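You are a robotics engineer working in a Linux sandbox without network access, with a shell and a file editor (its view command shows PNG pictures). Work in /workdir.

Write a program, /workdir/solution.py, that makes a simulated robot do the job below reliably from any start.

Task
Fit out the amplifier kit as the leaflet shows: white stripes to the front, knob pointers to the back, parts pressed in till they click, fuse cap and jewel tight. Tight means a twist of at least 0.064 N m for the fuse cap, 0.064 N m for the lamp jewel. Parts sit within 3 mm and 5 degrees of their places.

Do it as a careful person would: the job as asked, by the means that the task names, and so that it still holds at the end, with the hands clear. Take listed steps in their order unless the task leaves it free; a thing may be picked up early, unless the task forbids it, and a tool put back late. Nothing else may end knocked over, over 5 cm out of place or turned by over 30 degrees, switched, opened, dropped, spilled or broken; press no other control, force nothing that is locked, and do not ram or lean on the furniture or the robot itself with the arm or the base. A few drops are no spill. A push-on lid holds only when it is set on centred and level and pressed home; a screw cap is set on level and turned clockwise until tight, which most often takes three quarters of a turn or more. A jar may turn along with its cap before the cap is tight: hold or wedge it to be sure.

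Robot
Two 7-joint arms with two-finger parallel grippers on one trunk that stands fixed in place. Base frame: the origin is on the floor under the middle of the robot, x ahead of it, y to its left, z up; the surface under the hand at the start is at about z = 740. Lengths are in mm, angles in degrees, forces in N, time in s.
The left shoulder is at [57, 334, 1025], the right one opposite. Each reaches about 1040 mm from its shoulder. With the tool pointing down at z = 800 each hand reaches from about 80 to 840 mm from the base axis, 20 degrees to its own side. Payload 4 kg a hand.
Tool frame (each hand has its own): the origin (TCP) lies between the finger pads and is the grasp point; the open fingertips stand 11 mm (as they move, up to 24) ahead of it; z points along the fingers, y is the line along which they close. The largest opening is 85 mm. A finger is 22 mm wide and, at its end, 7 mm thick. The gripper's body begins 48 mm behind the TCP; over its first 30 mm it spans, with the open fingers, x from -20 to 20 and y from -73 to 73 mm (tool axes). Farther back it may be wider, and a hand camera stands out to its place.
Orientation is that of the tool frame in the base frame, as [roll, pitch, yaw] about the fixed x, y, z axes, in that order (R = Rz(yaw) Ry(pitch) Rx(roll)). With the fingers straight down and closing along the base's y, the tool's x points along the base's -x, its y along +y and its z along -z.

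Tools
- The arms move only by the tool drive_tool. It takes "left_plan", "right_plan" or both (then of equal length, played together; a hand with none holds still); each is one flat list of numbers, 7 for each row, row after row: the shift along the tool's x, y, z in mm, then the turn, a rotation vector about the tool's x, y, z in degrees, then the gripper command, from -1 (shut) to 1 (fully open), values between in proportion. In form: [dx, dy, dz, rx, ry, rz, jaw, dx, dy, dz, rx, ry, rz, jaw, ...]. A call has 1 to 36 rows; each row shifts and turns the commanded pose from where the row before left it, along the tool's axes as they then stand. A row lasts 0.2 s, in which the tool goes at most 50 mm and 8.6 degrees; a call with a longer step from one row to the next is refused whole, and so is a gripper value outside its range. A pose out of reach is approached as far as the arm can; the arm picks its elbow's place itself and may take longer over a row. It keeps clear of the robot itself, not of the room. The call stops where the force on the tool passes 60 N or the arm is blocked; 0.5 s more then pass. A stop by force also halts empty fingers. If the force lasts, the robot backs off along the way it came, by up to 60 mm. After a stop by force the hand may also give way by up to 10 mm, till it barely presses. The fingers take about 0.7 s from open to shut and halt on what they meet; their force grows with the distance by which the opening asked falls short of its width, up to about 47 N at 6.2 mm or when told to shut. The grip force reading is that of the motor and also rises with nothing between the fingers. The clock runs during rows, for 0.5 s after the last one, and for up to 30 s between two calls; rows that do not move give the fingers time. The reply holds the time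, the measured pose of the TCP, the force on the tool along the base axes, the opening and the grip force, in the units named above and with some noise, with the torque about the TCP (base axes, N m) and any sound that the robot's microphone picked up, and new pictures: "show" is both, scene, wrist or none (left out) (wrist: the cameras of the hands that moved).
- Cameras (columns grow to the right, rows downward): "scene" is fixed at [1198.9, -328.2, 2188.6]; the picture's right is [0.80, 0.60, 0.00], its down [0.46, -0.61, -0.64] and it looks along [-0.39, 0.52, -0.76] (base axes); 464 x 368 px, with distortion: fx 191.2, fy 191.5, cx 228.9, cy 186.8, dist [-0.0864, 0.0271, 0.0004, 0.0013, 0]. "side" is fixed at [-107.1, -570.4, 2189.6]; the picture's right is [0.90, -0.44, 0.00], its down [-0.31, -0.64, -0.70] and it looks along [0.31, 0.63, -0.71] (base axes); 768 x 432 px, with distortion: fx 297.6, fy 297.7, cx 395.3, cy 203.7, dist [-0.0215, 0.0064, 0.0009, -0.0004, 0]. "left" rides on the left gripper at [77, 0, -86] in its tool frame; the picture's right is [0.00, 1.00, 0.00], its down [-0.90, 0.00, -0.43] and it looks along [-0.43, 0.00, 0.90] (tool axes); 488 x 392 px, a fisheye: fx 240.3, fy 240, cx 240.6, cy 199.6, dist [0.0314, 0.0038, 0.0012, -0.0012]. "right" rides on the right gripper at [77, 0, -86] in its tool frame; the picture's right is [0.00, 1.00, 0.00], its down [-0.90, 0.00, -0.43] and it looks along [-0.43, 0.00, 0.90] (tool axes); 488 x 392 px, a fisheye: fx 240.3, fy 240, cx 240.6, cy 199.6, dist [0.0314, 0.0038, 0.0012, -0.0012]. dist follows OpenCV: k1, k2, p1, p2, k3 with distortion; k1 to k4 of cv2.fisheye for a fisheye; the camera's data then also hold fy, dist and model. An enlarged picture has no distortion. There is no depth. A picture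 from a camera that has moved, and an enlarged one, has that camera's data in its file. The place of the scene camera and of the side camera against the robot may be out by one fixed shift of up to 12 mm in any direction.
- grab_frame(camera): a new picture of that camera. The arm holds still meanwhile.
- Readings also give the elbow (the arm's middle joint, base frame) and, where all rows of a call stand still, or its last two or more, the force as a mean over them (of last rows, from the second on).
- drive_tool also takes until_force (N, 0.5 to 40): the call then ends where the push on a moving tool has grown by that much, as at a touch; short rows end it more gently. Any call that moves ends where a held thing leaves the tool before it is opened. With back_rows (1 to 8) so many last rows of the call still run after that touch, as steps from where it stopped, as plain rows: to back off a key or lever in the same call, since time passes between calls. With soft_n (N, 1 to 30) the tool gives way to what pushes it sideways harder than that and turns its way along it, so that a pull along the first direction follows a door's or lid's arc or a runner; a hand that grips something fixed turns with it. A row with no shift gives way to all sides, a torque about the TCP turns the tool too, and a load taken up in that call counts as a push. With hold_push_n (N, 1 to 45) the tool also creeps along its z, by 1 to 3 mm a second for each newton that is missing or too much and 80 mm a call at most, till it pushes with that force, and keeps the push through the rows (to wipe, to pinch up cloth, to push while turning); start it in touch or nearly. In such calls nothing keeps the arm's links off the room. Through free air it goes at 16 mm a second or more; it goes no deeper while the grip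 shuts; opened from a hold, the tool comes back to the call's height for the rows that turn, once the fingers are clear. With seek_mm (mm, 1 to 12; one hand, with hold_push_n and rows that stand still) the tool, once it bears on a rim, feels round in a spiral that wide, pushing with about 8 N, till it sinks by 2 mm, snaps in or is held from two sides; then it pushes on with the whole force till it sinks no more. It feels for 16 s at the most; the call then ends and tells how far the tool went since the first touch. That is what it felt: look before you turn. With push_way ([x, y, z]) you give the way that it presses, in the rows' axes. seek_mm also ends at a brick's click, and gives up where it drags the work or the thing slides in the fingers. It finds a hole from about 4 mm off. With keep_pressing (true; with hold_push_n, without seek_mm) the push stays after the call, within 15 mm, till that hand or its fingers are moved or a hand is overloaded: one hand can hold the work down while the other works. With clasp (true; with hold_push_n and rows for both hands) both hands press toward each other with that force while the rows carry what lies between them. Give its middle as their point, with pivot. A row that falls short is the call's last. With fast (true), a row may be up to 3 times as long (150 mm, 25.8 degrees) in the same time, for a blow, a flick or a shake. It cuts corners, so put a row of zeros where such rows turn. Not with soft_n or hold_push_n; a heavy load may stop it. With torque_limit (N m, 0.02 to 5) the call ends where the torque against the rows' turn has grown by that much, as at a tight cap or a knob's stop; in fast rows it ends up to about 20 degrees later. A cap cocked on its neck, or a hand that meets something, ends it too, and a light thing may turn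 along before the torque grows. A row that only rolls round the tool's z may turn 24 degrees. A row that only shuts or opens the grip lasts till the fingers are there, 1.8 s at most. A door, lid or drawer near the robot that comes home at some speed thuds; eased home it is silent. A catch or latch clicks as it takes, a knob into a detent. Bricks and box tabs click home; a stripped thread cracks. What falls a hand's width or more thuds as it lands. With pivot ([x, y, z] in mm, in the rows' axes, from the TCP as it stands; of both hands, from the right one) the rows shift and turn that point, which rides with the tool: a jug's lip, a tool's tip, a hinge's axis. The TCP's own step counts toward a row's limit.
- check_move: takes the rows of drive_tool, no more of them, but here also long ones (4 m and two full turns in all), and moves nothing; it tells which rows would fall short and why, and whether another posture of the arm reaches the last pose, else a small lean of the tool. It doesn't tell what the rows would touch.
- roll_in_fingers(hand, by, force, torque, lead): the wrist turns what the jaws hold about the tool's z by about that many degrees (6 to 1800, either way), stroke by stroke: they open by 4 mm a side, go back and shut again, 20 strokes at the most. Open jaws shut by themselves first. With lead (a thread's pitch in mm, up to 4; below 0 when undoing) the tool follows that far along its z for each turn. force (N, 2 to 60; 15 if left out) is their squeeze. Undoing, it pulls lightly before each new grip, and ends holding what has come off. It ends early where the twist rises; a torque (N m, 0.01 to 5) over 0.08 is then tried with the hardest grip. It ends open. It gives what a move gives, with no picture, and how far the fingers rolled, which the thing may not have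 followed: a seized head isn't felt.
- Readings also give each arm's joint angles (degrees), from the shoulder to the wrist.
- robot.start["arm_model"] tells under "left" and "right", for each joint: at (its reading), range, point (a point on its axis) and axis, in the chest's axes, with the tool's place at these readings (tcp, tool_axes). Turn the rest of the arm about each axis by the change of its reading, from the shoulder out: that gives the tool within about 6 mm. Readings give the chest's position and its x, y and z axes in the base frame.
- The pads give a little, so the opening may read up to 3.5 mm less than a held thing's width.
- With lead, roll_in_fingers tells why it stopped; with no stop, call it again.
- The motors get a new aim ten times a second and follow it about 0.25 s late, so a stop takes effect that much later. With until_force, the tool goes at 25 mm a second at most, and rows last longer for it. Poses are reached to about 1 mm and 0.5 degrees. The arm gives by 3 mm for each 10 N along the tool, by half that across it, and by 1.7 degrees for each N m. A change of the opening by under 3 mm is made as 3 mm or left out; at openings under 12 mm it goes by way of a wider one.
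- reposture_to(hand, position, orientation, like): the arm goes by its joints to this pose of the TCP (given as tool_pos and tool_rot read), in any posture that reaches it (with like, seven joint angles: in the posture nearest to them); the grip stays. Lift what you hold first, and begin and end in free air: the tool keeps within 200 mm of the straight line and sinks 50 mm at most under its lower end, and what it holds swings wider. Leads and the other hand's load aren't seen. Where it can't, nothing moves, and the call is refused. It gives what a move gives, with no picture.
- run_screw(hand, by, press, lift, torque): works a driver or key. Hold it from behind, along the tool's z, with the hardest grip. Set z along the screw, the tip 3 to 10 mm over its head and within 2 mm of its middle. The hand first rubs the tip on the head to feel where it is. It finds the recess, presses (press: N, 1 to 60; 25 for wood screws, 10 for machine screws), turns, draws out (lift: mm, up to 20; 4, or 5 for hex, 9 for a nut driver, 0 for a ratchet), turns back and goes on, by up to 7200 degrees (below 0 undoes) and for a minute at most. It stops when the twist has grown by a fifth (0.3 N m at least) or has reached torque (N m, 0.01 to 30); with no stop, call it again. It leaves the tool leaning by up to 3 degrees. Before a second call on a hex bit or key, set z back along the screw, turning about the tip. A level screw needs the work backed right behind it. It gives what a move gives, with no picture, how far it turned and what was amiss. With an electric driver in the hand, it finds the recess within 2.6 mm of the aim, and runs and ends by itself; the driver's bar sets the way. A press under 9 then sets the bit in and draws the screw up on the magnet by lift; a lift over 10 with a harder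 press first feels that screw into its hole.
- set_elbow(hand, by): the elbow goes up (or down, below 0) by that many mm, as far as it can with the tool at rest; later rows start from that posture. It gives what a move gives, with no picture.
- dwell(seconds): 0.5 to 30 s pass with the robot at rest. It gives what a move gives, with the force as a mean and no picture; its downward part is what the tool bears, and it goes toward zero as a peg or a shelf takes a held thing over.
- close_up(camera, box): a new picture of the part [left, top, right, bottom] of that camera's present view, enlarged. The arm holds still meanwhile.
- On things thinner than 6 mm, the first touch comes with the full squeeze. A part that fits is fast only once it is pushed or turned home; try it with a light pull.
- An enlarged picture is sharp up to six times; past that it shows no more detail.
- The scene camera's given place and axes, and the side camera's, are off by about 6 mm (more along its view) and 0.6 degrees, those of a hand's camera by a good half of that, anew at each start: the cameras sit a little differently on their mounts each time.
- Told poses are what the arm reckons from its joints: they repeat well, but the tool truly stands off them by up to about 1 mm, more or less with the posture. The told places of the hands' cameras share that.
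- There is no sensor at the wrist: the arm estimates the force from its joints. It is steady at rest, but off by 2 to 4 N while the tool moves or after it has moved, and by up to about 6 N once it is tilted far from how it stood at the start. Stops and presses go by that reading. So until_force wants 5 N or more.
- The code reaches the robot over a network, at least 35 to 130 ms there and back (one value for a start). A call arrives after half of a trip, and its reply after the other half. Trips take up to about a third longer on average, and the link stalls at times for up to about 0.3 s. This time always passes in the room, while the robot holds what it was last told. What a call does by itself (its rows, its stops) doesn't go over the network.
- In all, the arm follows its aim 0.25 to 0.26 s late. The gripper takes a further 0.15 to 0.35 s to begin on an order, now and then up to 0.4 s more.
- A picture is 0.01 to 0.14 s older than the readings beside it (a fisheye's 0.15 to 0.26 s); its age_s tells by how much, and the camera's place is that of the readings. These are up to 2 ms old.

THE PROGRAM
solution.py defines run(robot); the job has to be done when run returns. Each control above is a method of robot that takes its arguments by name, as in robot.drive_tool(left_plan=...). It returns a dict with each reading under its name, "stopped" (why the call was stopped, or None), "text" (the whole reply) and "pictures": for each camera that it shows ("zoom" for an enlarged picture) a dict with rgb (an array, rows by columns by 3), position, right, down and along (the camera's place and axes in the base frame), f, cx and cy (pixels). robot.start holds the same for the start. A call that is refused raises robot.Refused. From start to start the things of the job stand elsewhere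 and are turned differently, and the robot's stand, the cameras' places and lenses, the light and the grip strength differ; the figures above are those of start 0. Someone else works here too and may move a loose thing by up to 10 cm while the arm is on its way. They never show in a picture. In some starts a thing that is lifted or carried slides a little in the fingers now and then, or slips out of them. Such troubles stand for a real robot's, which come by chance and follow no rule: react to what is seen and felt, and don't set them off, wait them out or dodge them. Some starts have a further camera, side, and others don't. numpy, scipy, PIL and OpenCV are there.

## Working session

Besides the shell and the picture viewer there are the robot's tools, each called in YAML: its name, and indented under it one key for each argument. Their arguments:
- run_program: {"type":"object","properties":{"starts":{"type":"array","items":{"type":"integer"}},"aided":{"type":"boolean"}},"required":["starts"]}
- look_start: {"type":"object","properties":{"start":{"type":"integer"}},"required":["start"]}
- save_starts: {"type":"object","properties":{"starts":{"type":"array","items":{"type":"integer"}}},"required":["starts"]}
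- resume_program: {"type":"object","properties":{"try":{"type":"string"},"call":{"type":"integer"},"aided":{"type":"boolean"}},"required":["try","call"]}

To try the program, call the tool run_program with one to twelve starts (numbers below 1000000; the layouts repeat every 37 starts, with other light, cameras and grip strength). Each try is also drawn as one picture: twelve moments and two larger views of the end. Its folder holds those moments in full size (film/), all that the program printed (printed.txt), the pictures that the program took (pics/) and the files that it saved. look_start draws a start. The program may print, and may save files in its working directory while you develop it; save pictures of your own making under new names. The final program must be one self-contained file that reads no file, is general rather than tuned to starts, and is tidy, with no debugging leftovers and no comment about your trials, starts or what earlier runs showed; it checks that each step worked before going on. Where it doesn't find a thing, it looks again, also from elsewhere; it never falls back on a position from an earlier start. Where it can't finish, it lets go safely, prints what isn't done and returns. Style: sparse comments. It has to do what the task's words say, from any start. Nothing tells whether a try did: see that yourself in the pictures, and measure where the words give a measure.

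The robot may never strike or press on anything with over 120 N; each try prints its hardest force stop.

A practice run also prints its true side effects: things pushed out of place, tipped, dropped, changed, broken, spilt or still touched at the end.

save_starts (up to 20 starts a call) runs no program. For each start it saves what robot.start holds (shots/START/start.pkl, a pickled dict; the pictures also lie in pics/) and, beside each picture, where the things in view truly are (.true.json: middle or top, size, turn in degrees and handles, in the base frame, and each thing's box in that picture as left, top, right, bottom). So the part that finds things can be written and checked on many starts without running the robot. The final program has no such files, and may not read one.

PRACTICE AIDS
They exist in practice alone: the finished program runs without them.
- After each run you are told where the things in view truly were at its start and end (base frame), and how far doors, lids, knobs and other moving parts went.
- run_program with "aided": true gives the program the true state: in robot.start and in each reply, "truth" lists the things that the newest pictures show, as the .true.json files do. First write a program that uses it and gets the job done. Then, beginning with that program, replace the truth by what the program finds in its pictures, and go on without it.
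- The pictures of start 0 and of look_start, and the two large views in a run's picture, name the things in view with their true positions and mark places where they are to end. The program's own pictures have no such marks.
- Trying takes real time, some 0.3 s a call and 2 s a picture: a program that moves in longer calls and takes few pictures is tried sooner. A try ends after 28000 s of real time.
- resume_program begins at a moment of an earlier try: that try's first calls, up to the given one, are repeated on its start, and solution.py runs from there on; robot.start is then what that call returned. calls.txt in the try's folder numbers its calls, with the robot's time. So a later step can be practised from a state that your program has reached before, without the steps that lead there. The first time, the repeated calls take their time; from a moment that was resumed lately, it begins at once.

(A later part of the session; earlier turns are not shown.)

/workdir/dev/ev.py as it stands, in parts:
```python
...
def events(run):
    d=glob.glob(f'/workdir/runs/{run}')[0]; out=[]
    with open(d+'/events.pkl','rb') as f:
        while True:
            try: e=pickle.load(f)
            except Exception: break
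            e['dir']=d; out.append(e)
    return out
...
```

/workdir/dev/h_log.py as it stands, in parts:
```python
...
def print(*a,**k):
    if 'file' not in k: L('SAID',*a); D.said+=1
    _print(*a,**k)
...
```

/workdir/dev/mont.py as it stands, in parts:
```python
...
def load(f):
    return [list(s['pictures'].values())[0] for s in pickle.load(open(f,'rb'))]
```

run_program:
  starts: [103,134,116,124,125,141,115,118]
  aided: true

```text
start 103: the program ran to its end; ended at 1541 s after 859 calls; force stops 0; side effects: none; picture: runs/042_start103/film.png
truly, at the start (base frame, mm): amplifier chassis middle [527.0, -26.0, 799.0], turned -92.0 degrees; output valve middle [679.0, 373.0, 795.0], turned -68.0 degrees; output valve middle [683.0, 241.0, 795.0], turned -123.0 degrees; rectifier valve middle [681.0, 307.0, 797.0], turned -38.0 degrees; plug-in capacitor middle [613.0, 371.0, 782.0], turned -103.0 degrees; plug-in capacitor middle [617.0, 239.0, 782.0], turned -58.0 degrees; preamp valve middle [615.0, 305.0, 781.0], turned -138.0 degrees; preamp valve middle [488.0, 377.0, 754.0], turned -14.0 degrees; preamp valve middle [549.0, 303.0, 781.0], turned -48.0 degrees; preamp valve middle [551.0, 237.0, 781.0], turned -113.0 degrees; valve shield middle [691.0, -293.0, 786.0], turned -17.0 degrees; valve shield middle [685.0, -353.0, 786.0], turned -90.0 degrees; valve shield middle [685.0, -419.0, 786.0], turned -90.0 degrees; valve shield middle [619.0, -419.0, 786.0], turned -90.0 degrees; control knob middle [621.0, -283.0, 755.0], turned -65.0 degrees; control knob middle [631.0, -325.0, 755.0], turned -130.0 degrees
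truly, at the end (base frame, mm): amplifier chassis middle [527.0, -26.0, 799.0], turned -92.0 degrees; output valve middle [591.0, -28.0, 847.0], turned -92.0 degrees; output valve middle [589.0, -99.0, 847.0], turned -91.0 degrees; rectifier valve middle [593.0, 44.0, 850.0], turned -91.0 degrees; plug-in capacitor middle [515.0, -185.0, 835.0], turned -92.0 degrees; plug-in capacitor middle [524.0, 134.0, 835.0], turned -92.0 degrees; preamp valve middle [524.0, 4.0, 834.0], turned -92.0 degrees; preamp valve middle [521.0, -116.0, 834.0], turned -92.0 degrees; preamp valve middle [526.0, 64.0, 834.0], turned -92.0 degrees; preamp valve middle [523.0, -56.0, 834.0], turned -93.0 degrees; valve shield middle [523.0, -56.0, 836.0], turned 156.0 degrees; valve shield middle [526.0, 64.0, 836.0], turned 136.0 degrees; valve shield middle [521.0, -116.0, 836.0], turned 91.0 degrees; valve shield middle [524.0, 4.0, 836.0], turned 89.0 degrees; control knob middle [459.0, -114.0, 807.0], turned -93.0 degrees; control knob middle [464.0, 66.0, 807.0], turned -92.0 degrees
knob: it is not where it was

start 134: the program ran to its end; ended at 2179 s after 1288 calls; force stops 0; side effects: none; picture: runs/042_start134/film.png
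truly, at the start (base frame, mm): amplifier chassis middle [631.0, 149.0, 799.0], turned -2.0 degrees; mains fuse middle [662.0, -199.0, 762.0], turned -89.0 degrees; output valve middle [751.0, 495.0, 795.0], turned -63.0 degrees; output valve middle [814.0, 282.0, 758.0], turned -134.0 degrees; rectifier valve middle [759.0, 429.0, 797.0], turned -33.0 degrees; plug-in capacitor middle [686.0, 486.0, 782.0], turned -98.0 degrees; plug-in capacitor middle [702.0, 355.0, 782.0], turned -53.0 degrees; preamp valve middle [694.0, 421.0, 781.0], turned -133.0 degrees; preamp valve middle [620.0, 478.0, 781.0], turned -73.0 degrees; preamp valve middle [629.0, 412.0, 781.0], turned -43.0 degrees; preamp valve middle [637.0, 347.0, 781.0], turned -108.0 degrees; valve shield middle [803.0, -188.0, 786.0], turned 11.0 degrees; valve shield middle [796.0, -261.0, 786.0], turned -89.0 degrees; valve shield middle [797.0, -327.0, 786.0], turned -89.0 degrees; valve shield middle [731.0, -329.0, 786.0], turned -89.0 degrees; control knob middle [730.0, -193.0, 755.0], turned -64.0 degrees
truly, at the end (base frame, mm): amplifier chassis middle [631.0, 149.0, 799.0], turned -2.0 degrees; mains fuse middle [467.0, 86.0, 812.0], turned -101.0 degrees; output valve middle [634.0, 213.0, 847.0], turned -3.0 degrees; output valve middle [706.0, 210.0, 847.0], turned -2.0 degrees; rectifier valve middle [562.0, 216.0, 850.0], turned -3.0 degrees; plug-in capacitor middle [791.0, 135.0, 835.0], turned -2.0 degrees; plug-in capacitor middle [471.0, 148.0, 835.0], turned -2.0 degrees; preamp valve middle [661.0, 144.0, 834.0], turned -3.0 degrees; preamp valve middle [541.0, 149.0, 834.0], turned -3.0 degrees; preamp valve middle [721.0, 142.0, 834.0], turned -2.0 degrees; valve shield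 middle [721.0, 142.0, 836.0], turned -12.0 degrees; valve shield middle [661.0, 144.0, 836.0], turned -97.0 degrees; valve shield middle [601.0, 147.0, 836.0], turned -75.0 degrees; valve shield middle [541.0, 149.0, 836.0], turned -56.0 degrees; control knob middle [719.0, 80.0, 807.0], turned -4.0 degrees; control knob middle [659.0, 82.0, 807.0], turned -2.0 degrees
capacitor: the left arm cannot get there: it found no way there; nothing moved
cap: the left hand was stopped: stopped in row 6 (left hand): the held thing left the tool; the commanded pose is now the measured one
knob: the fingers closed to 0.0 mm
knob: it does not come off

start 116: the program ran to its end; ended at 1389 s after 795 calls; force stops 0; side effects: none; picture: runs/042_start116/film.png
truly, at the start (base frame, mm): amplifier chassis middle [514.0, -20.0, 799.0], turned -17.0 degrees; mains fuse middle [581.0, -293.0, 762.0], turned -90.0 degrees; output valve middle [675.0, 379.0, 795.0], turned -77.0 degrees; output valve middle [659.0, 248.0, 795.0], turned -132.0 degrees; rectifier valve middle [667.0, 313.0, 797.0], turned -47.0 degrees; plug-in capacitor middle [609.0, 387.0, 782.0], turned -112.0 degrees; plug-in capacitor middle [593.0, 256.0, 782.0], turned -67.0 degrees; preamp valve middle [601.0, 321.0, 781.0], turned -147.0 degrees; preamp valve middle [544.0, 395.0, 781.0], turned -87.0 degrees; preamp valve middle [536.0, 329.0, 781.0], turned -57.0 degrees; preamp valve middle [528.0, 264.0, 781.0], turned -122.0 degrees; valve shield middle [713.0, -294.0, 786.0], turned -90.0 degrees; valve shield middle [712.0, -359.0, 786.0], turned -90.0 degrees; valve shield middle [712.0, -425.0, 786.0], turned -90.0 degrees; valve shield middle [646.0, -425.0,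 786.0], turned -90.0 degrees; control knob middle [649.0, -289.0, 755.0], turned -65.0 degrees
truly, at the end (base frame, mm): amplifier chassis middle [514.0, -20.0, 799.0], turned -17.0 degrees; mains fuse middle [339.0, -39.0, 812.0], turned -4.0 degrees; output valve middle [602.0, 20.0, 847.0], turned -14.0 degrees; output valve middle [533.0, 41.0, 847.0], turned -16.0 degrees; rectifier valve middle [464.0, 62.0, 850.0], turned -16.0 degrees; plug-in capacitor middle [665.0, -75.0, 835.0], turned -17.0 degrees; plug-in capacitor middle [359.0, 20.0, 835.0], turned -17.0 degrees; preamp valve middle [542.0, -33.0, 834.0], turned -17.0 degrees; preamp valve middle [484.0, -15.0, 834.0], turned -18.0 degrees; preamp valve middle [427.0, 3.0, 834.0], turned -17.0 degrees; preamp valve middle [599.0, -50.0, 834.0], turned -16.0 degrees; valve shield middle [427.0, 3.0, 836.0], turned -132.0 degrees; valve shield middle [484.0, -15.0, 836.0], turned 161.0 degrees; valve shield middle [599.0, -50.0, 836.0], turned 159.0 degrees; valve shield middle [542.0, -33.0, 836.0], turned 161.0 degrees; control knob middle [581.0, -110.0, 807.0], turned -17.0 degrees

start 124: the program ran to its end; ended at 1957 s after 1044 calls; force stops 0; side effects: none; picture: runs/042_start124/film.png
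truly, at the start (base frame, mm): amplifier chassis middle [532.0, -55.0, 799.0], turned -7.0 degrees; output valve middle [709.0, 337.0, 759.0], turned 157.0 degrees; output valve middle [676.0, 149.0, 795.0], turned -125.0 degrees; rectifier valve middle [676.0, 215.0, 797.0], turned -40.0 degrees; plug-in capacitor middle [610.0, 281.0, 782.0], turned -105.0 degrees; plug-in capacitor middle [610.0, 149.0, 782.0], turned -60.0 degrees; preamp valve middle [610.0, 215.0, 781.0], turned -140.0 degrees; preamp valve middle [593.0, 379.0, 754.0], turned 57.0 degrees; preamp valve middle [544.0, 215.0, 781.0], turned -50.0 degrees; preamp valve middle [488.0, 138.0, 754.0], turned 178.0 degrees; valve shield middle [660.0, -372.0, 786.0], turned -80.0 degrees; valve shield middle [671.0, -437.0, 786.0], turned -80.0 degrees; valve shield middle [682.0, -502.0, 786.0], turned -80.0 degrees; valve shield middle [617.0, -513.0, 786.0], turned -80.0 degrees; control knob middle [597.0, -379.0, 755.0], turned -55.0 degrees; control knob middle [613.0, -418.0, 755.0], turned -120.0 degrees
truly, at the end (base frame, mm): amplifier chassis middle [532.0, -55.0, 799.0], turned -7.0 degrees; mains fuse middle [530.0, -394.0, 762.0], turned -80.0 degrees; output valve middle [435.0, 151.0, 759.0], turned -158.0 degrees; output valve middle [540.0, 8.0, 847.0], turned -6.0 degrees; rectifier valve middle [468.0, 17.0, 850.0], turned -7.0 degrees; plug-in capacitor middle [690.0, -82.0, 835.0], turned -7.0 degrees; plug-in capacitor middle [372.0, -44.0, 835.0], turned -7.0 degrees; preamp valve middle [502.0, -56.0, 834.0], turned -6.0 degrees; preamp valve middle [561.0, -63.0, 834.0], turned -7.0 degrees; preamp valve middle [442.0, -49.0, 834.0], turned -6.0 degrees; preamp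 valve middle [388.0, 142.0, 754.0], turned 147.0 degrees; valve shield middle [660.0, -372.0, 786.0], turned -80.0 degrees; valve shield middle [671.0, -437.0, 786.0], turned -80.0 degrees; valve shield middle [682.0, -502.0, 786.0], turned -80.0 degrees; valve shield middle [617.0, -513.0, 786.0], turned -80.0 degrees; control knob middle [597.0, -379.0, 755.0], turned -55.0 degrees
output: its mark is not to be seen
output: none is to be seen
output: none is to be seen
output: none is to be seen
output: none is to be seen
output: none is to be seen
output: none is to be seen
preamp: it is not where it was
preamp: its mark is not to be seen
preamp: it is not where it was
preamp: it is not where it was
, line 1946, in call
    if time.time()-D.t0>D.limit or D.said>D.most: raise SystemExit('watchdog')
                                                  ^^^^^^^^^^^^^^^^^^^^^^^^^^^^
SystemExit: watchdog

start 125: the program ran to its end; ended at 1696 s after 915 calls; force stops 0; side effects: none; picture: runs/042_start125/film.png
truly, at the start (base frame, mm): amplifier chassis middle [533.0, -17.0, 799.0], turned -87.0 degrees; mains fuse middle [528.0, -291.0, 762.0], turned -88.0 degrees; output valve middle [676.0, 381.0, 795.0], turned -70.0 degrees; output valve middle [693.0, 145.0, 758.0], turned -1.0 degrees; rectifier valve middle [676.0, 315.0, 797.0], turned -40.0 degrees; plug-in capacitor middle [610.0, 381.0, 782.0], turned -105.0 degrees; plug-in capacitor middle [610.0, 249.0, 782.0], turned -60.0 degrees; preamp valve middle [610.0, 315.0, 781.0], turned -140.0 degrees; preamp valve middle [544.0, 381.0, 781.0], turned -80.0 degrees; preamp valve middle [491.0, 417.0, 754.0], turned 179.0 degrees; preamp valve middle [486.0, 251.0, 754.0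], turned -29.0 degrees; valve shield middle [660.0, -286.0, 786.0], turned -88.0 degrees; valve shield middle [662.0, -351.0, 786.0], turned -88.0 degrees; valve shield middle [665.0, -417.0, 786.0], turned -88.0 degrees; valve shield middle [599.0, -420.0, 786.0], turned -88.0 degrees; control knob middle [596.0, -284.0, 755.0], turned -63.0 degrees
truly, at the end (base frame, mm): amplifier chassis middle [533.0, -17.0, 799.0], turned -87.0 degrees; mains fuse middle [456.0, 141.0, 812.0], turned 115.0 degrees; output valve middle [597.0, -14.0, 847.0], turned -87.0 degrees; output valve middle [600.0, -86.0, 847.0], turned -88.0 degrees; rectifier valve middle [593.0, 58.0, 850.0], turned -87.0 degrees; plug-in capacitor middle [533.0, -178.0, 835.0], turned -89.0 degrees; plug-in capacitor middle [517.0, 142.0, 835.0], turned -88.0 degrees; preamp valve middle [525.0, 72.0, 834.0], turned -88.0 degrees; preamp valve middle [527.0, 12.0, 834.0], turned -89.0 degrees; preamp valve middle [533.0, -107.0, 834.0], turned -87.0 degrees; preamp valve middle [530.0, -48.0, 834.0], turned -88.0 degrees; valve shield middle [530.0, -48.0, 836.0], turned 95.0 degrees; valve shield middle [525.0, 72.0, 836.0], turned 135.0 degrees; valve shield middle [533.0, -107.0, 836.0], turned 97.0 degrees; valve shield middle [527.0, 12.0, 836.0], turned 96.0 degrees; control knob middle [471.0, -110.0, 807.0], turned -84.0 degrees

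start 141: the program ran to its end; ended at 1321 s after 760 calls; force stops 0; side effects: none; picture: runs/042_start141/film.png
truly, at the start (base frame, mm): amplifier chassis middle [514.0, -9.0, 799.0], turned -93.0 degrees; output valve middle [662.0, 389.0, 795.0], turned -68.0 degrees; output valve middle [666.0, 257.0, 795.0], turned -123.0 degrees; rectifier valve middle [664.0, 323.0, 797.0], turned -38.0 degrees; plug-in capacitor middle [596.0, 386.0, 782.0], turned -103.0 degrees; plug-in capacitor middle [600.0, 255.0, 782.0], turned -58.0 degrees; preamp valve middle [598.0, 320.0, 781.0], turned -138.0 degrees; preamp valve middle [530.0, 384.0, 781.0], turned -78.0 degrees; preamp valve middle [532.0, 318.0, 781.0], turned -48.0 degrees; preamp valve middle [534.0, 252.0, 781.0], turned -113.0 degrees; valve shield middle [704.0, -279.0, 786.0], turned -94.0 degrees; valve shield middle [698.0, -345.0, 786.0], turned -94.0 degrees; valve shield middle [693.0, -411.0, 786.0], turned -94.0 degrees; valve shield middle [627.0, -406.0, 786.0], turned -94.0 degrees; control knob middle [640.0, -270.0, 755.0], turned -69.0 degrees; control knob middle [647.0, -313.0, 755.0], turned -134.0 degrees
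truly, at the end (base frame, mm): amplifier chassis middle [514.0, -9.0, 799.0], turned -93.0 degrees; output valve middle [578.0, -12.0, 847.0], turned -93.0 degrees; output valve middle [574.0, -84.0, 847.0], turned -95.0 degrees; rectifier valve middle [581.0, 60.0, 850.0], turned -93.0 degrees; plug-in capacitor middle [499.0, -168.0, 835.0], turned -92.0 degrees; plug-in capacitor middle [513.0, 151.0, 835.0], turned -93.0 degrees; preamp valve middle [514.0, 81.0, 834.0], turned -93.0 degrees; preamp valve middle [511.0, 21.0, 834.0], turned -92.0 degrees; preamp valve middle [508.0, -39.0, 834.0], turned -93.0 degrees; preamp valve middle [506.0, -99.0, 834.0], turned -93.0 degrees; valve shield middle [511.0, 21.0, 836.0], turned 85.0 degrees; valve shield middle [514.0, 81.0, 836.0], turned 124.0 degrees; valve shield middle [506.0, -99.0, 836.0], turned 93.0 degrees; valve shield middle [508.0, -39.0, 836.0], turned 84.0 degrees; control knob middle [444.0, -96.0, 807.0], turned -93.0 degrees; control knob middle [449.0, 24.0, 807.0], turned -93.0 degrees

start 115: the program ran to its end; ended at 1649 s after 907 calls; force stops 0; side effects: none; picture: runs/042_start115/film.png
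truly, at the start (base frame, mm): amplifier chassis middle [513.0, -77.0, 799.0], turned -93.0 degrees; output valve middle [676.0, 331.0, 795.0], turned -70.0 degrees; output valve middle [716.0, 123.0, 758.0], turned -81.0 degrees; rectifier valve middle [676.0, 265.0, 797.0], turned -40.0 degrees; plug-in capacitor middle [610.0, 331.0, 782.0], turned -105.0 degrees; plug-in capacitor middle [543.0, 198.0, 782.0], turned -25.0 degrees; preamp valve middle [610.0, 265.0, 781.0], turned -140.0 degrees; preamp valve middle [544.0, 331.0, 781.0], turned -80.0 degrees; preamp valve middle [544.0, 265.0, 781.0], turned -50.0 degrees; preamp valve middle [484.0, 368.0, 754.0], turned 166.0 degrees; valve shield middle [722.0, -298.0, 758.0], turned -85.0 degrees; valve shield middle [663.0, -405.0, 786.0], turned -91.0 degrees; valve shield middle [662.0, -471.0, 786.0], turned -91.0 degrees; valve shield middle [596.0, -471.0, 786.0], turned -91.0 degrees; control knob middle [600.0, -335.0, 755.0], turned -66.0 degrees; control knob middle [609.0, -377.0, 755.0], turned -131.0 degrees
truly, at the end (base frame, mm): amplifier chassis middle [513.0, -77.0, 799.0], turned -93.0 degrees; output valve middle [577.0, -80.0, 847.0], turned -93.0 degrees; output valve middle [573.0, -152.0, 847.0], turned -93.0 degrees; rectifier valve middle [581.0, -9.0, 850.0], turned -93.0 degrees; plug-in capacitor middle [496.0, -236.0, 835.0], turned -93.0 degrees; plug-in capacitor middle [513.0, 83.0, 835.0], turned -93.0 degrees; preamp valve middle [507.0, -107.0, 834.0], turned -93.0 degrees; preamp valve middle [510.0, -47.0, 834.0], turned -93.0 degrees; preamp valve middle [514.0, 13.0, 834.0], turned -92.0 degrees; preamp valve middle [504.0, -167.0, 834.0], turned -93.0 degrees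; valve shield middle [504.0, -167.0, 836.0], turned 52.0 degrees; valve shield middle [510.0, -47.0, 836.0], turned 87.0 degrees; valve shield middle [507.0, -107.0, 836.0], turned 87.0 degrees; valve shield middle [514.0, 13.0, 836.0], turned 86.0 degrees; control knob middle [442.0, -163.0, 807.0], turned -93.0 degrees; control knob middle [448.0, -43.0, 807.0], turned -93.0 degrees
cap: it is not where it was

start 118: the program ran to its end; ended at 1906 s after 1047 calls; force stops 0; side effects: none; picture: runs/042_start118/film.png
truly, at the start (base frame, mm): amplifier chassis middle [621.0, -108.0, 799.0], turned 142.0 degrees; mains fuse middle [643.0, -393.0, 762.0], turned -92.0 degrees; output valve middle [776.0, 281.0, 795.0], turned -70.0 degrees; output valve middle [776.0, 149.0, 795.0], turned -125.0 degrees; rectifier valve middle [776.0, 215.0, 797.0], turned -40.0 degrees; plug-in capacitor middle [710.0, 281.0, 782.0], turned -105.0 degrees; plug-in capacitor middle [710.0, 149.0, 782.0], turned -60.0 degrees; preamp valve middle [710.0, 215.0, 781.0], turned -140.0 degrees; preamp valve middle [703.0, 384.0, 754.0], turned 90.0 degrees; preamp valve middle [589.0, 246.0, 754.0], turned -31.0 degrees; preamp valve middle [644.0, 149.0, 781.0], turned -115.0 degrees; valve shield middle [775.0, -398.0, 786.0], turned -92.0 degrees; valve shield middle [773.0, -464.0, 786.0], turned -92.0 degrees; valve shield middle [770.0, -530.0, 786.0], turned -92.0 degrees; valve shield middle [715.0, -518.0, 764.0], turned 29.0 degrees; control knob middle [711.0, -392.0, 755.0], turned -67.0 degrees
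truly, at the end (base frame, mm): amplifier chassis middle [621.0, -108.0, 799.0], turned 142.0 degrees; mains fuse middle [792.0, -153.0, 812.0], turned -8.0 degrees; output valve middle [582.0, -158.0, 847.0], turned 141.0 degrees; output valve middle [525.0, -114.0, 847.0], turned 143.0 degrees; rectifier valve middle [638.0, -203.0, 850.0], turned 141.0 degrees; plug-in capacitor middle [752.0, -201.0, 835.0], turned 145.0 degrees; plug-in capacitor middle [500.0, -3.0, 835.0], turned 142.0 degrees; preamp valve middle [647.0, -123.0, 834.0], turned 142.0 degrees; preamp valve middle [553.0, -49.0, 834.0], turned 142.0 degrees; preamp valve middle [600.0, -86.0, 834.0], turned 143.0 degrees; preamp valve middle [694.0, -161.0, 834.0], turned 142.0 degrees; valve shield middle [694.0, -161.0, 836.0], turned -5.0 degrees; valve shield middle [647.0, -123.0, 836.0], turned -155.0 degrees; valve shield middle [600.0, -86.0, 836.0], turned -155.0 degrees; valve shield middle [553.0, -49.0, 836.0], turned -41.0 degrees; control knob middle [591.0, -1.0, 807.0], turned 143.0 degrees
preamp: it is not where it was
```

```bash
cd /workdir; grep -v "   drive\|  aim\|stroke" runs/042_start124/log.txt | cut -c1-210 | head -150
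```

```text
   4    9.4    reposture right [ 380.  -460.  1030.7]
  80  146.7  search ['output', 'preamp'] 16
  86  177.9  examine preamp 1.07->1.24 [487.6 137.6 754.4] [-0.16  0.99 -0.03] err [-0.4 -0.4  0.4] tilt 92/92
  92  185.6  examine output 1.06->0.99 [708.7 337.4 758.5] [ 0.97 -0.23  0.  ] err [-0.3  0.4 -0.5] tilt 85/90
 100  201.6  examine preamp 1.05->1.35 [592.2 379.8 754.4] [ 0.92 -0.38 -0.03] err [-0.8  0.8  0.4] tilt 92/92
 100  201.6 survey [531. -54.]-7 [609. 215.]0 [ 606. -446.]10 missing [] fus:1.19 rec:1.04 out:1.00 cap:0.96 pre:0.95 cap:0.95 pre:0.00 shi:1.28 shi:1.26 cap:1.18 shi:1.08 kno:1.04 kno:1.04 jew:1.02 shi:0.97 kn
 107  215.2  examine preamp 0.00->1.38 [609.1 215.6 781.5] [0. 0. 1.] err [-0.9  0.6  0.5] tilt 0/0 dyaw 0
 113  221.4  mark rectifier None 2 err [-0.9  0.6  0.5] tilt 0/0 dyaw -0 
 113  221.4 LEG rectifier [675. 216. 798.] L [ 0. 20. 68.] spin 0.0 cost 0 ('rectifier', -72, 64) 260
 116  225.4   reach rectifier 1.39 moved [ 0.5 -0.2  0. ] err [-0.4  0.3  0.5] tilt 0/0 dyaw -0
 119  230.8   took w 42.5
 123  236.9   hold w 42.5 was err [-0.5  0.9 -0.6] tilt 0/0 dyaw 0 | turned 0.3
 127  243.2   set_in True off [ 0.6 -0.5  1.5]
 128  243.2   hold w 42.5 was err [-0.1  0.2  0.2] tilt 0/0 dyaw 0 | turned 0.1
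 135  254.6  mark rectifier (-72, 64) 1 err [-0.8  0.4 -0.2] tilt 0/0 dyaw 0 wanted 0.1
 135  254.6 DONE ('rectifier', -72, 64)
 135  254.6 LEG output [676. 149. 795.] L [ 0. 20. 70.] spin 30.0 cost 3 ('output', 0, 64) 295
 138  259.9   reach output 1.00 moved [-0.8  0.2  0. ] err [-0.5  0.5 -0.2] tilt 0/0 dyaw 3
 141  267.1   took w 36.7
 145  274.9   hold w 36.7 was err [-0.9 -0.2  0.1] tilt 0/0 dyaw 3 | turned 0.0
 149  281.2   set_in True off [ 0.6 -0.2  2. ]
 150  281.2   hold w 36.7 was err [-0.7  0.3 -0. ] tilt 0/0 dyaw 3 | turned 0.0
 157  292.8  mark output (0, 64) 1 err [-1.3  1.1  0. ] tilt 0/0 dyaw -0 wanted 3.5
 157  292.8 RESEAT ('output', 0, 64) True
 160  297.4   reach output 0.86 moved [ 0.5 -0.2  0. ] err [-0.8  0.8  0. ] tilt 0/0 dyaw -0
 163  304.0   took w 36.7
 164  305.6   pull [ 0.  -0.1  0. ] [ 0.9 -1.4 -6.8] 1.4
 165  307.2   pull [0. 0. 0.] [  2.3  -2.5 -14.7] 1.4
 166  308.9   pull [-0.1 -0.2 12.1] [ 0.5 -0.5  0.5] 1.4
 170  312.6   hold w 36.7 was err [-0.2  0.4  0. ] tilt 0/0 dyaw 0 | turned 0.3
 174  318.9   set_in True off [ 0.  -0.2  1.6]
 175  318.9   hold w 36.7 was err [-0.7  0.  -0.1] tilt 1/0 dyaw 0 | turned -1.1
 183  330.8  mark output (0, 64) 1 err [-1.3  1.1  0. ] tilt 0/0 dyaw 0 wanted -0.7
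 183  330.8 DONE ('output', 0, 64)
 183  330.8 LEG output [709. 337. 758.] L [-102.      8.33   82.  ] spin 180.0 cost 59 stop [449. 225. 758.] [-1.  0.  0.] 392
 187  345.5   reach output 1.54 moved [-0.2  0.5  0. ] err [-0.5  0.9 -0.5] tilt 85/90
 190  351.3   took w 36.7
 197  366.5   set_in True off [-0.5  0.3  0.5]
 205  375.4  examine output 0.00->1.37 [397.4 221.8 758.5] [-1.  0.  0.] err [ 0.4  0.8 -0.5] tilt 90/90
 205  375.4 LEG output [397. 222. 758.] R [-72.     8.33  70.  ] spin 180.0 cost 19 stop [543. 149. 746.] [0. 0. 1.] 437
 212  399.5   reach output 1.05 moved [ 1. -1.  0.] err [ 1.4 -0.2 -0.5] tilt 90/90
 215  405.1   took w 36.4
 221  422.4   set_in True off [ 0.8 -0.2  7. ]
 242  462.6  mark output None 5 no truth 
 242  462.6 SAID output: its mark is not to be seen
 242  462.6 RECOVER
 248  469.0  board block True Frame(origin=array([609.4, 215.3,   0. ]), yaw=np.float64(0.0))
 254  481.4  examine output 0.00->0.23 [548.2 156.2 794.8] [0. 0. 1.] no truth
 260  487.4  search ['output'] 2
 266  494.4  examine output 0.85->0.76 [514.2 153.  776. ] [-1.    0.06  0.  ] err [-0.8  0.  -4. ] tilt 78/90
 307  555.9  search ['output'] 12
 313  585.5  examine output 0.84->0.34 [ 700.  -537.6  758.5] [-0.15  0.99  0.  ] no truth
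 322  604.0  examine output 0.49->0.17 [390.4  46.2 845.2] [0. 0. 1.] no truth
 328  610.6  examine output 0.40->0.25 [547.3 153.5 794.8] [0. 0. 1.] no truth
 334  617.1  search ['output'] 2
 341  635.5  examine output 0.65->0.27 [781.4 289.2 758.5] [ 1.   -0.02  0.  ] no truth
 347  643.0  examine output 0.37->0.25 [519.3 157.5 794.8] [0. 0. 1.] err [ 4.3  4.5 14.8] tilt 78/0
 386  689.1  search ['output'] 12
 394  722.3  examine output 0.55->0.23 [ 676.  -556.8  758.5] [-0.98  0.22  0.  ] no truth
 394  722.3 SAID output: none is to be seen
 394  722.3 RECOVER
 402  734.4  search ['output'] 2
 440  777.5  search ['output'] 12
 447  807.0  examine output 0.61->0.15 [437.4 -52.4 845.2] [0. 0. 1.] no truth
 454  824.6  examine output 0.56->0.50 [698.7 -15.  814.5] [ 0.99 -0.11  0.  ] no truth
 460  832.7  examine output 0.49->0.35 [670.5  18.2 814.5] [0.17 0.99 0.  ] no truth
 460  832.7 SAID output: none is to be seen
 460  832.7 RECOVER
 466  839.0  chassis True Frame(origin=array([531.25, -54.49,   0.  ]), yaw=np.float64(-6.653186116395082))
 475  855.1  search ['output'] 2
 514  905.3  search ['output'] 12
 521  939.4  examine output 0.75->0.30 [ 783.7 -168.   758.5] [0. 1. 0.] no truth
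 528  953.7  examine output 0.49->0.20 [ 651.7 -530.3  789.2] [0. 0. 1.] no truth
 535  977.3    reposture right [355.3   93.31 995.08]
 537  978.8  examine output 0.44->0.30 [386.3  48.5 814.5] [-0.99  0.1   0.  ] no truth
 537  978.8 SAID output: none is to be seen
 537  978.8 RECOVER
 546  995.6  search ['output'] 2
 553 1008.6  examine output 0.44->0.13 [467.4  47.3 789.2] [0. 0. 1.] no truth
 596 1072.5  search ['output'] 12
 596 1072.5 SAID output: none is to be seen
 596 1072.5 RECOVER
 605 1096.4  search ['output'] 2
 643 1138.1  search ['output'] 12
 643 1138.1 SAID output: none is to be seen
 643 1138.1 RECOVER
 651 1162.9  search ['output'] 2
 689 1204.5  search ['output'] 12
 695 1230.5  examine output 0.70->0.53 [ 779.5 -245.1  758.5] [-0.05  1.    0.  ] no truth
 704 1252.4  examine output 0.44->0.22 [468.7 499.  758.5] [0.87 0.5  0.  ] no truth
 704 1252.4 SAID output: none is to be seen
 704 1252.4 RECOVER
 707 1255.8  mark capacitor None 1 err [-0.6  0.3  0.5] tilt 0/0 dyaw 0 
 714 1262.7  mark capacitor None 2 err [-0.6  0.6  0.5] tilt 0/0 dyaw -0 
 714 1262.7 LEG capacitor [609. 150. 782.] L [ 0. 20. 55.] spin 0.0 cost 0 ('capacitor', -160, -8) 1315
 717 1266.1   reach capacitor 1.14 moved [0.5 0.  0. ] err [-0.1  0.6  0.5] tilt 0/0 dyaw -0
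 720 1272.5   took w 32.8
 724 1279.4   hold w 32.8 was err [-0.6  0.6 -0.2] tilt 1/0 dyaw 0 | turned 0.5
 728 1285.5   set_in True off [ 0.4 -0.1  1.3]
 729 1285.5   hold w 32.8 was err [-0.8  0.3  0.2] tilt 0/0 dyaw 0 | turned -0.4
 737 1298.5  mark capacitor (-160, -8) 1 err [-0.6  0.1 -0.2] tilt 0/0 dyaw -0 wanted 0.6
 737 1298.5 DONE ('capacitor', -160, -8)
 737 1298.5 LEG capacitor [609. 281. 782.] L [-16.  20.  55.] spin 25.0 cost 8 ('capacitor', 160, -8) 1357
 741 1304.8   reach capacitor 0.72 moved [ 0.2 -0.2  0. ] err [-0.4  0.   0.5] tilt 0/0 dyaw 0
 744 1311.1   took w 32.8
 748 1318.6   hold w 32.8 was err [ 0.2  0.1 -0.7] tilt 0/0 dyaw -0 | turned 18.0
 758 1343.5   set_in False off [-4.1  0.4 13.4]
 760 1345.5   hold w 32.8 was err [ 0.1 -0.4 -0.6] tilt 1/0 dyaw 18 | turned 0.0
 766 1362.8   set_in True off [ 0.9 -0.3  1.5]
 767 1362.8   hold w 32.8 was err [ 0.6 -0.3  0.4] tilt 3/1 dyaw 18 | turned 0.0
 778 1386.1  mark capacitor (160, -8) 1 err [-1.8  1.   0.8] tilt 0/0 dyaw -0 wanted 16.4
 778 1386.1 RESEAT ('capacitor', 160, -8) True
 781 1389.8   reach capacitor 0.81 moved [1.  0.2 0. ] err [-0.8  1.3  0.8] tilt 0/0 dyaw -0
 784 1396.0   took w 32.8
 785 1397.6   pull [ 0.  -0.1  0. ] [ 0.   0.4 -5.7] 1.6
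 786 1399.2   pull [0. 0. 0.] [  1.    1.  -11.6] 1.6
 787 1400.8   pull [0. 0. 0.] [  3.    1.8 -12.3] 1.6
 788 1402.4   pull [0. 0. 0.] [  4.3   2.3 -12.8] 1.6
 789 1404.0   pull [-0.1  0.2 20. ] [ 0.6 -1.7  0.4] 1.6
 793 1408.3   hold w 32.8 was err [-0.9  0.4 -1.1] tilt 1/0 dyaw 0 | turned 0.4
 797 1414.8   set_in True off [-0.5 -0.3  2.2]
 798 1414.8   hold w 32.8 was err [-0.8  0.7  0.2] tilt 1/0 dyaw 0 | turned -0.3
 805 1425.8  mark capacitor (160, -8) 1 err [-0.8  1.  -0.2] tilt 0/0 dyaw -0 wanted 0.6
 805 1425.8 DONE ('capacitor', 160, -8)
 814 1443.8  mark preamp None 2 err [-0.6 -0.   0.5] tilt 0/0 dyaw 0 
 814 1443.8 LEG preamp [543. 215. 782.] L [ 0. 17. 50.] spin 345.0 cost 1 ('preamp', -90, -4) 1542
 817 1447.4   reach preamp 1.05 moved [-0.2  0.2  0. ] err [-0.9  0.2  0.5] tilt 0/0 dyaw 0
 820 1454.0   took w 26.8
 824 1460.8   hold w 26.8 was err [-0.   0.4 -0.4] tilt 0/0 dyaw 0 | turned -1.0
 828 1467.0   set_in True off [ 0.2 -0.4  1. ]
 829 1467.0   hold w 26.8 was err [-0.6  0.5  0.2] tilt 0/0 dyaw -1 | turned 0.0
 836 1477.3  mark preamp (-90, -4) 1 err [-0.6  1.  -0.2] tilt 0/0 dyaw 0 wanted -0.8
 836 1477.3 DONE ('preamp', -90, -4)
 836 1477.3 LEG preamp [609. 216. 782.] L [ 0.  9. 50.] spin 345.0 cost 2 ('preamp', -30, -4) 1581
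 840 1486.7   reach preamp 1.12 moved [ 0.5 -0.8  0. ] err [-0.4 -0.2  0.5] tilt 0/0 dyaw 0
 843 1492.8   took w 26.8
 848 1504.8   hold w 26.8 was err [ 0.1  0.2 -0.8] tilt 0/0 dyaw 1 | turned -5.0
 852 1511.2   set_in True off [ 0.4 -0.3  1.3]
 853 1511.2   hold w 26.8 was err [-0.6  0.7  0.2] tilt 0/0 dyaw -4 | turned 3.8
 861 1523.2  mark preamp (-30, -4) 1 err [-1.   1.  -0.2] tilt 0/0 dyaw 0 wanted -0.7
 861 1523.2 DONE ('preamp', -30, -4)
 861 1523.2 DRAG preamp [488. 138. 754.] R [-90.    -2.17  50.  ] spin 160.0 cost 66 stop [471. 130. 755.] [-0.16  0.99 -0.03] 1649
 867 1554.1   reach preamp 0.37 moved [ 0.8 -0.8 -0. ] err [-3.6 -1.1  0.4] tilt 92/92
 867 1554.1 SAID preamp: it is not where it was
 867 1554.1 RECOVER
 874 1561.9  board block True Frame(origin=array([609.4, 215.3,   0. ]), yaw=np.float64(0.0))
 880 1570.0  examine preamp 0.00->0.85 [490.5 138.7 754.4] [-0.14  0.99 -0.03] err [-1.5  0.7  0.4] tilt 92/92
 880 1570.0 LEG preamp [592. 380. 754.] L [-72.     4.35  50.  ] spin 180.0 cost 21 stop [543. 149. 746.] [0. 0. 1.] 1688
 886 1589.6   reach preamp 1.56 moved [0.8 0.  0. ] err [-0.1  0.8  0.4] tilt 92/92
 889 1595.0   took w 26.5
```

View /workdir/runs/042_start124/film.png

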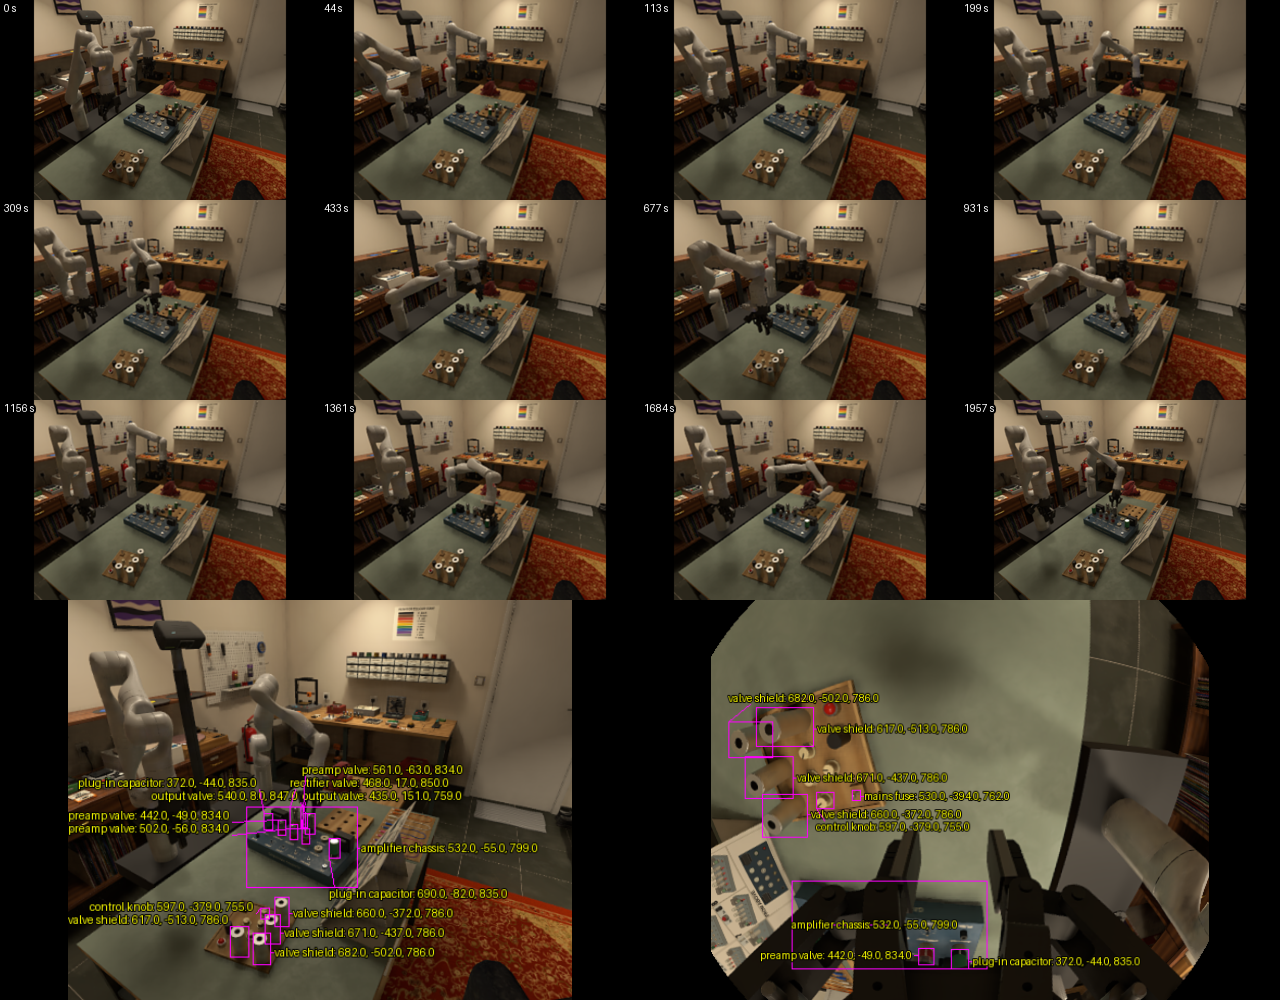

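```bash
cd /workdir && awk '$1>=205 && $1<=224' runs/042_start124/log.txt | cut -c1-200; sed -n 212,226p runs/042_start124/calls.txt | cut -c1-170; ls runs/042_start124/pics | awk -F_ '$1+0>=205 && $1+0<=270' | grep png | tr '\n' ' '; cat dev/mont.py; grep -v "   drive\|  aim\|stroke" runs/042_start124/log.txt | cut -c1-210 | sed -n 150,200p
```

```text
 205  375.4  examine output 0.00->1.37 [397.4 221.8 758.5] [-1.  0.  0.] err [ 0.4  0.8 -0.5] tilt 90/90
 205  375.4 LEG output [397. 222. 758.] R [-72.     8.33  70.  ] spin 180.0 cost 19 stop [543. 149. 746.] [0. 0. 1.] 437
 212  399.5   reach output 1.05 moved [ 1. -1.  0.] err [ 1.4 -0.2 -0.5] tilt 90/90
 215  405.1   took w 36.4
 221  422.4    drive until=8 [529.6 151.  826.7] F [-0.5  0.4  1.7] w 36.4  the force on the tool changed by as much as w
 221  422.4   set_in True off [ 0.8 -0.2  7. ]
212 399.6 s close_up
213 400.9 s drive_tool
214 403.0 s drive_tool
215 405.1 s drive_tool
216 407.9 s drive_tool
217 408.0 s check_move
218 414.9 s drive_tool
219 416.1 s drive_tool
220 420.1 s drive_tool
221 422.4 s drive_tool
222 423.9 s drive_tool
223 425.7 s drive_tool
224 425.9 s check_move
225 433.1 s drive_tool
226 433.2 s close_up
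212_zoom.png 217_zoom.png 233_zoom.png 236_zoom.png 244_zoom.png 260_zoom.png 263_zoom.png 270_zoom.png import cv2,numpy as np,pickle
def mont(ims,cols,size=488,out='/workdir/dev/a.png',flip=False,gain=1.0):
    t=[]
    for a in ims:
        if flip: a=a[::-1,::-1]
        h,w=a.shape[:2]; s=size/max(h,w)
        b=cv2.resize(np.ascontiguousarray(a),(int(w*s),int(h*s)),interpolation=cv2.INTER_CUBIC if s>1 else cv2.INTER_AREA)
        if b.ndim==2: b=np.dstack([b]*3)
        c=np.zeros((size,size,3),np.uint8); c[:b.shape[0],:b.shape[1]]=np.clip(b*gain,0,255); t.append(c)
    while len(t)%cols: t.append(np.zeros_like(t[0]))
    a=np.vstack([np.hstack(t[i:i+cols]) for i in range(0,len(t),cols)])
    cv2.imwrite(out,a[...,::-1])
def load(f):
    return [list(s['pictures'].values())[0] for s in pickle.load(open(f,'rb'))]
 889 1595.0   took w 26.5
 903 1652.8   set_in False off [-3.7  1.4 43.1]
 917 1711.3   set_in False off [-4.   0.9 27.4]
 925 1751.3   set_in True off [-6.1  9.6 -0.7]
 943 1784.1  mark preamp None 5 err [ 5.4 -8.7  0.5] tilt 0/0 
 943 1784.1 SAID preamp: its mark is not to be seen
 943 1784.1 RECOVER
 949 1792.6  board block True Frame(origin=array([604. , 224.3,   0. ]), yaw=np.float64(-1.4999999985003072))
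 955 1801.0  examine preamp 0.00->1.32 [537.5 158.6 781.5] [0. 0. 1.] err [-0.5  0.6  0.5] tilt 0/0
 968 1822.4  mark preamp None 4 err [-0.5  0.6  0.5] tilt 0/0 dyaw -1 
 968 1822.4 LEG preamp [537. 159. 782.] L [ 0.  9. 50.] spin 0.0 cost 2 ('preamp', 30, -4) 1997
 971 1825.4   reach preamp 1.17 moved [-1.  1.  0.] err [-1.5  1.6  0.5] tilt 0/0 dyaw -1
 974 1831.5   took w 26.8
 978 1838.4   hold w 26.8 was err [-1.5 -0.3 -0.8] tilt 1/0 dyaw -1 | turned 0.7
 982 1844.9   set_in True off [0.4 0.1 1.3]
 983 1844.9   hold w 26.8 was err [-1.   0.1  0.2] tilt 1/0 dyaw 0 | turned -0.5
 990 1855.7  mark preamp (30, -4) 1 err [-0.4  1.1 -0.2] tilt 0/0 dyaw -0 wanted 0.5
 990 1855.7 DONE ('preamp', 30, -4)
 990 1855.7 DRAG preamp [491. 139. 754.] R [-90.    -2.17  30.  ] spin 155.0 cost 68 stop [462. 117. 755.] [-0.14  0.99 -0.03] 2048
 996 1884.9   reach preamp 0.04 moved [-0.8 -0.8  0. ] no truth
 996 1884.9 SAID preamp: it is not where it was
 996 1884.9 RECOVER
1004 1899.1  board block True Frame(origin=array([604. , 224.3,   0. ]), yaw=np.float64(-1.4999999985003072))
1010 1909.0  examine preamp 0.00->0.48 [465.4 124.7 754.4] [ 1.    0.03 -0.03] err [ 18.4 -11.3   0.4] tilt 92/92
1016 1915.9  search ['output', 'preamp'] 2
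1022 1924.3  examine preamp 0.96->0.89 [447.4 137.8 754.4] [ 0.    1.   -0.03] err [0.4 1.8 0.4] tilt 92/92
1028 1931.4  examine output 0.74->0.06 [602.9 284.6 794.8] [0. 0. 1.] no truth
1034 1937.5  examine output 0.73->0.42 [525.  192.1 776. ] [0.92 0.38 0.  ] no truth
1040 1944.1  examine output 0.38->0.27 [434.9   2.5 845.2] [0. 0. 1.] no truth
1040 1944.1 LEG preamp [447. 138. 754.] L [-72.     4.35  50.  ] spin 180.0 cost 24 stop [536. 160. 746.] [0. 0. 1.] 2127
1044 1956.7   reach preamp 0.12 moved [ 1.5 -1.5  0. ] no truth
1044 1956.7 SAID preamp: it is not where it was
1044 1956.7 RECOVER
1044 1956.7 Traceback (most recent call last):
  File "solution.py", line 1572, in work
    self.advance(place)
    ~~~~~~~~~~~~^^^^^^^
  File "solution.py", line 1970, in w
    n=len(D.views); r=f(*a,**k); g(r,D.views[n:],*a,**k); return r
                      ~^^^^^^^^
  File "solution.py", line 1601, in advance
    self.fetch(self.bench.target(place))
    ~~~~~~~~~~^^^^^^^^^^^^^^^^^^^^^^^^^^
  File "solution.py", line 1984, in w
    g(*a,**k); return f(*a,**k)
                      ~^^^^^^^^
  File "solution.py", line 1655, in fetch
    return self.drag(leg) if leg.dragged else self.carry(leg)
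                                              ~~~~~~~~~~^^^^^
  File "solution.py", line 1984, in w
    g(*a,**k); return f(*a,**k)
```

```bash
cd /workdir && python - <<'E'
import pickle,sys,glob,json
sys.path.insert(0,'dev')
from mont import *
ev=[]
f=open('runs/042_start124/events.pkl','rb')
while True:
    try: ev.append(pickle.load(f))
    except EOFError: break
for e in ev:
    if 200<=e['call']<=270:
        print(e['call'],e['kind'],[v['call'] for v in e.get('views',[])],[(t['name'][:6],t['centre'],t['tilt']) for t in e['truth'] if t['name'].startswith('output') and t['centre'][1]>100])
print(sorted(glob.glob('runs/042_start124/pics/2[0-9][0-9]_*.png')))
E
grep -n "drive_tool" runs/042_start124/calls.txt | head -2; ls runs/042_start124; cat dev/h_resume.py
```

```text
205 examine [202, 205] [('output', [397.0, 221.0, 759.0], 90)]
205 state [] [('output', [397.0, 221.0, 759.0], 90)]
205 leg [] [('output', [397.0, 221.0, 759.0], 90)]
212 reach [212] [('output', [397.0, 221.0, 759.0], 90)]
223 state [] [('output', [397.0, 221.0, 759.0], 90)]
223 state [] [('output', [397.0, 221.0, 759.0], 90)]
242 mark [226, 229, 236, 239, 242] [('output', [515.0, 153.0, 780.0], 78)]
248 board [245, 248] [('output', [515.0, 153.0, 780.0], 78)]
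248 state [] [('output', [515.0, 153.0, 780.0], 78)]
248 state [] [('output', [515.0, 153.0, 780.0], 78)]
254 examine [251, 254] [('output', [515.0, 153.0, 780.0], 78)]
254 state [] [('output', [515.0, 153.0, 780.0], 78)]
260 search [257, 260] [('output', [515.0, 153.0, 780.0], 78)]
266 examine [263, 266] [('output', [515.0, 153.0, 780.0], 78)]
['runs/042_start124/pics/203_zoom.png', 'runs/042_start124/pics/212_zoom.png', 'runs/042_start124/pics/217_zoom.png', 'runs/042_start124/pics/233_zoom.png', 'runs/042_start124/pics/236_zoom.png', 'runs/042_start124/pics/244_zoom.png', 'runs/042_start124/pics/260_zoom.png', 'runs/042_start124/pics/263_zoom.png', 'runs/042_start124/pics/270_zoom.png', 'runs/042_start124/pics/274_zoom.png', 'runs/042_start124/pics/277_zoom.png', 'runs/042_start124/pics/280_zoom.png', 'runs/042_start124/pics/283_zoom.png', 'runs/042_start124/pics/286_zoom.png', 'runs/042_start124/pics/289_zoom.png', 'runs/042_start124/pics/293_zoom.png', 'runs/042_start124/pics/296_zoom.png', 'runs/042_start124/pics/299_zoom.png']
2:2 1.3 s drive_tool
3:3 2.5 s drive_tool
calls.txt
events.pkl
film
film.png
log.txt
pics
printed.txt
solution.py

def restore(job, run, call):
    """Restores the job from the last snapshot at or before that call."""
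    evs=[]
    with open(f'/workdir/runs/{run}/events.pkl','rb') as f:
        while True:
            try: evs.append(pickle.load(f))
            except Exception: break
    s=[e for e in evs if e['kind']=='survey'][0]
    for h,(fix,cast) in zip(job.hands,s['fixes']): h.camera.fix,h.camera.offset,h.camera.cast=fix[:6],np.r_[fix,0,0,0][6:9],cast
    e=[e for e in evs if e['kind']=='state' and e['call']<=call][-1]; b=job.bench
    b.chassis,b.block,b.tray,b.stand=[f and Frame(*f) for f in e['frames']]; b.back=e['back']; b.parts=[Part(*p) for p in e['parts']]
    for h,m in zip(job.hands,e['misses']): h.misses=m
    job.astray=e['astray']; D.calls=call+3
    EV('survey',views=[],fixes=s['fixes'],**bpack(b))
def resume(run_name, call, places=None):
    global run, PLACES
    Job.survey=lambda job: restore(job,run_name,call)
    if places:
        due=Job.is_due
        Job.is_due=lambda job,place: places(place) and due(job,place)
    inner=run
    class Start:
        def __init__(s,r):
            s.r=r; s.start=dict(r.dwell(seconds=0.5)); s.start['pictures']={n: r.grab_frame(camera=n)['pictures'][n] for n in ('left','right')}
        def __getattr__(s,n): return getattr(s.r,n)
    run=lambda robot: inner(Start(robot))
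```

```bash
cd /workdir && ls -t dev/*.py | head -30 | tr '\n' ' '; cat dev/t47.py | head -30; grep -l "def .*view" dev/*.py | head; cat /tmp/ed.py
```

```text
dev/main.py dev/x_c.py dev/t47.py dev/t46.py dev/ev.py dev/h_resume.py dev/h_log.py dev/t45.py dev/t44.py dev/t43.py dev/t42.py dev/final_a.py dev/x_a.py dev/t41.py dev/t40.py dev/x_b.py dev/t39.py dev/t38.py dev/t37.py dev/t36.py dev/t35.py dev/t34.py dev/t33.py dev/t32.py dev/t31.py dev/t30.py dev/t29.py dev/t28.py dev/t27.py dev/t26.py import re,sys,glob,numpy as np,collections
np.set_printoptions(precision=2,suppress=True,linewidth=200)
def nums(s): return np.array([float(x) for x in re.findall(r'-?\d+\.?\d*',s)])
S=collections.defaultdict(list)
for path in sorted(sum([glob.glob(f'/workdir/runs/{r}_start*') for r in sys.argv[1:]],[])):
    mode=None
    for l in open(path+'/log.txt'):
        if 'LEG' in l: mode='leg'
        if 'RESEAT' in l or 'SCREW' in l: mode='home'
        m=re.search(r'reach (\w+) ([\d.]+) moved (\[.*?\])(?: err (\[.*?\]) tilt (\d+)/\d+(?: dyaw (-?\d+))?)?',l)
        if m: S[m[1],mode,bool(m[5] and int(m[5])>45)].append((float(m[2]),nums(m[3]),nums(m[4]) if m[4] else None,int(m[6]) if m[6] else None))
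for k,v in sorted(S.items()):
    sc=np.sort([x[0] for x in v]); t=[x for x in v if x[2] is not None and x[0]>0.3]
    s=f'{k} n{len(v)} low {sc[:5]} med {np.median(sc):.2f}'
    if t:
        after=np.array([x[2][:2] for x in t]); before=after-np.array([x[1][:2] for x in t])
        r=lambda a: np.sqrt((a**2).sum(1).mean())
        s+=f' rms before {r(before):.1f} fit {r(after):.1f} avg {r((after+before)/2):.1f}'
        y=[x[3] for x in t if x[3] is not None]
        if y: s+=f' dyaw mean {np.mean(y):.1f} sd {np.std(y):.1f} max {np.abs(y).max()}'
    print(s)
dev/draw.py
dev/ev.py
dev/final_a.py
dev/h_log.py
dev/main.py
dev/mk.py
dev/t24.py
dev/t9.py
import re,sys
def sub(f,a,b,n=1):
    s=open('/workdir/src/'+f).read()
    assert s.count(a)==n,(f,a[:60],s.count(a))
    open('/workdir/src/'+f,'w').write(s.replace(a,b))
def between(f,a,b,new):
    s=open('/workdir/src/'+f).read()
    assert s.count(a)==1,(f,a,s.count(a))
    i=s.index(a); j=s.index(b,i+1)
    open('/workdir/src/'+f,'w').write(s[:i]+new+s[j:])
```

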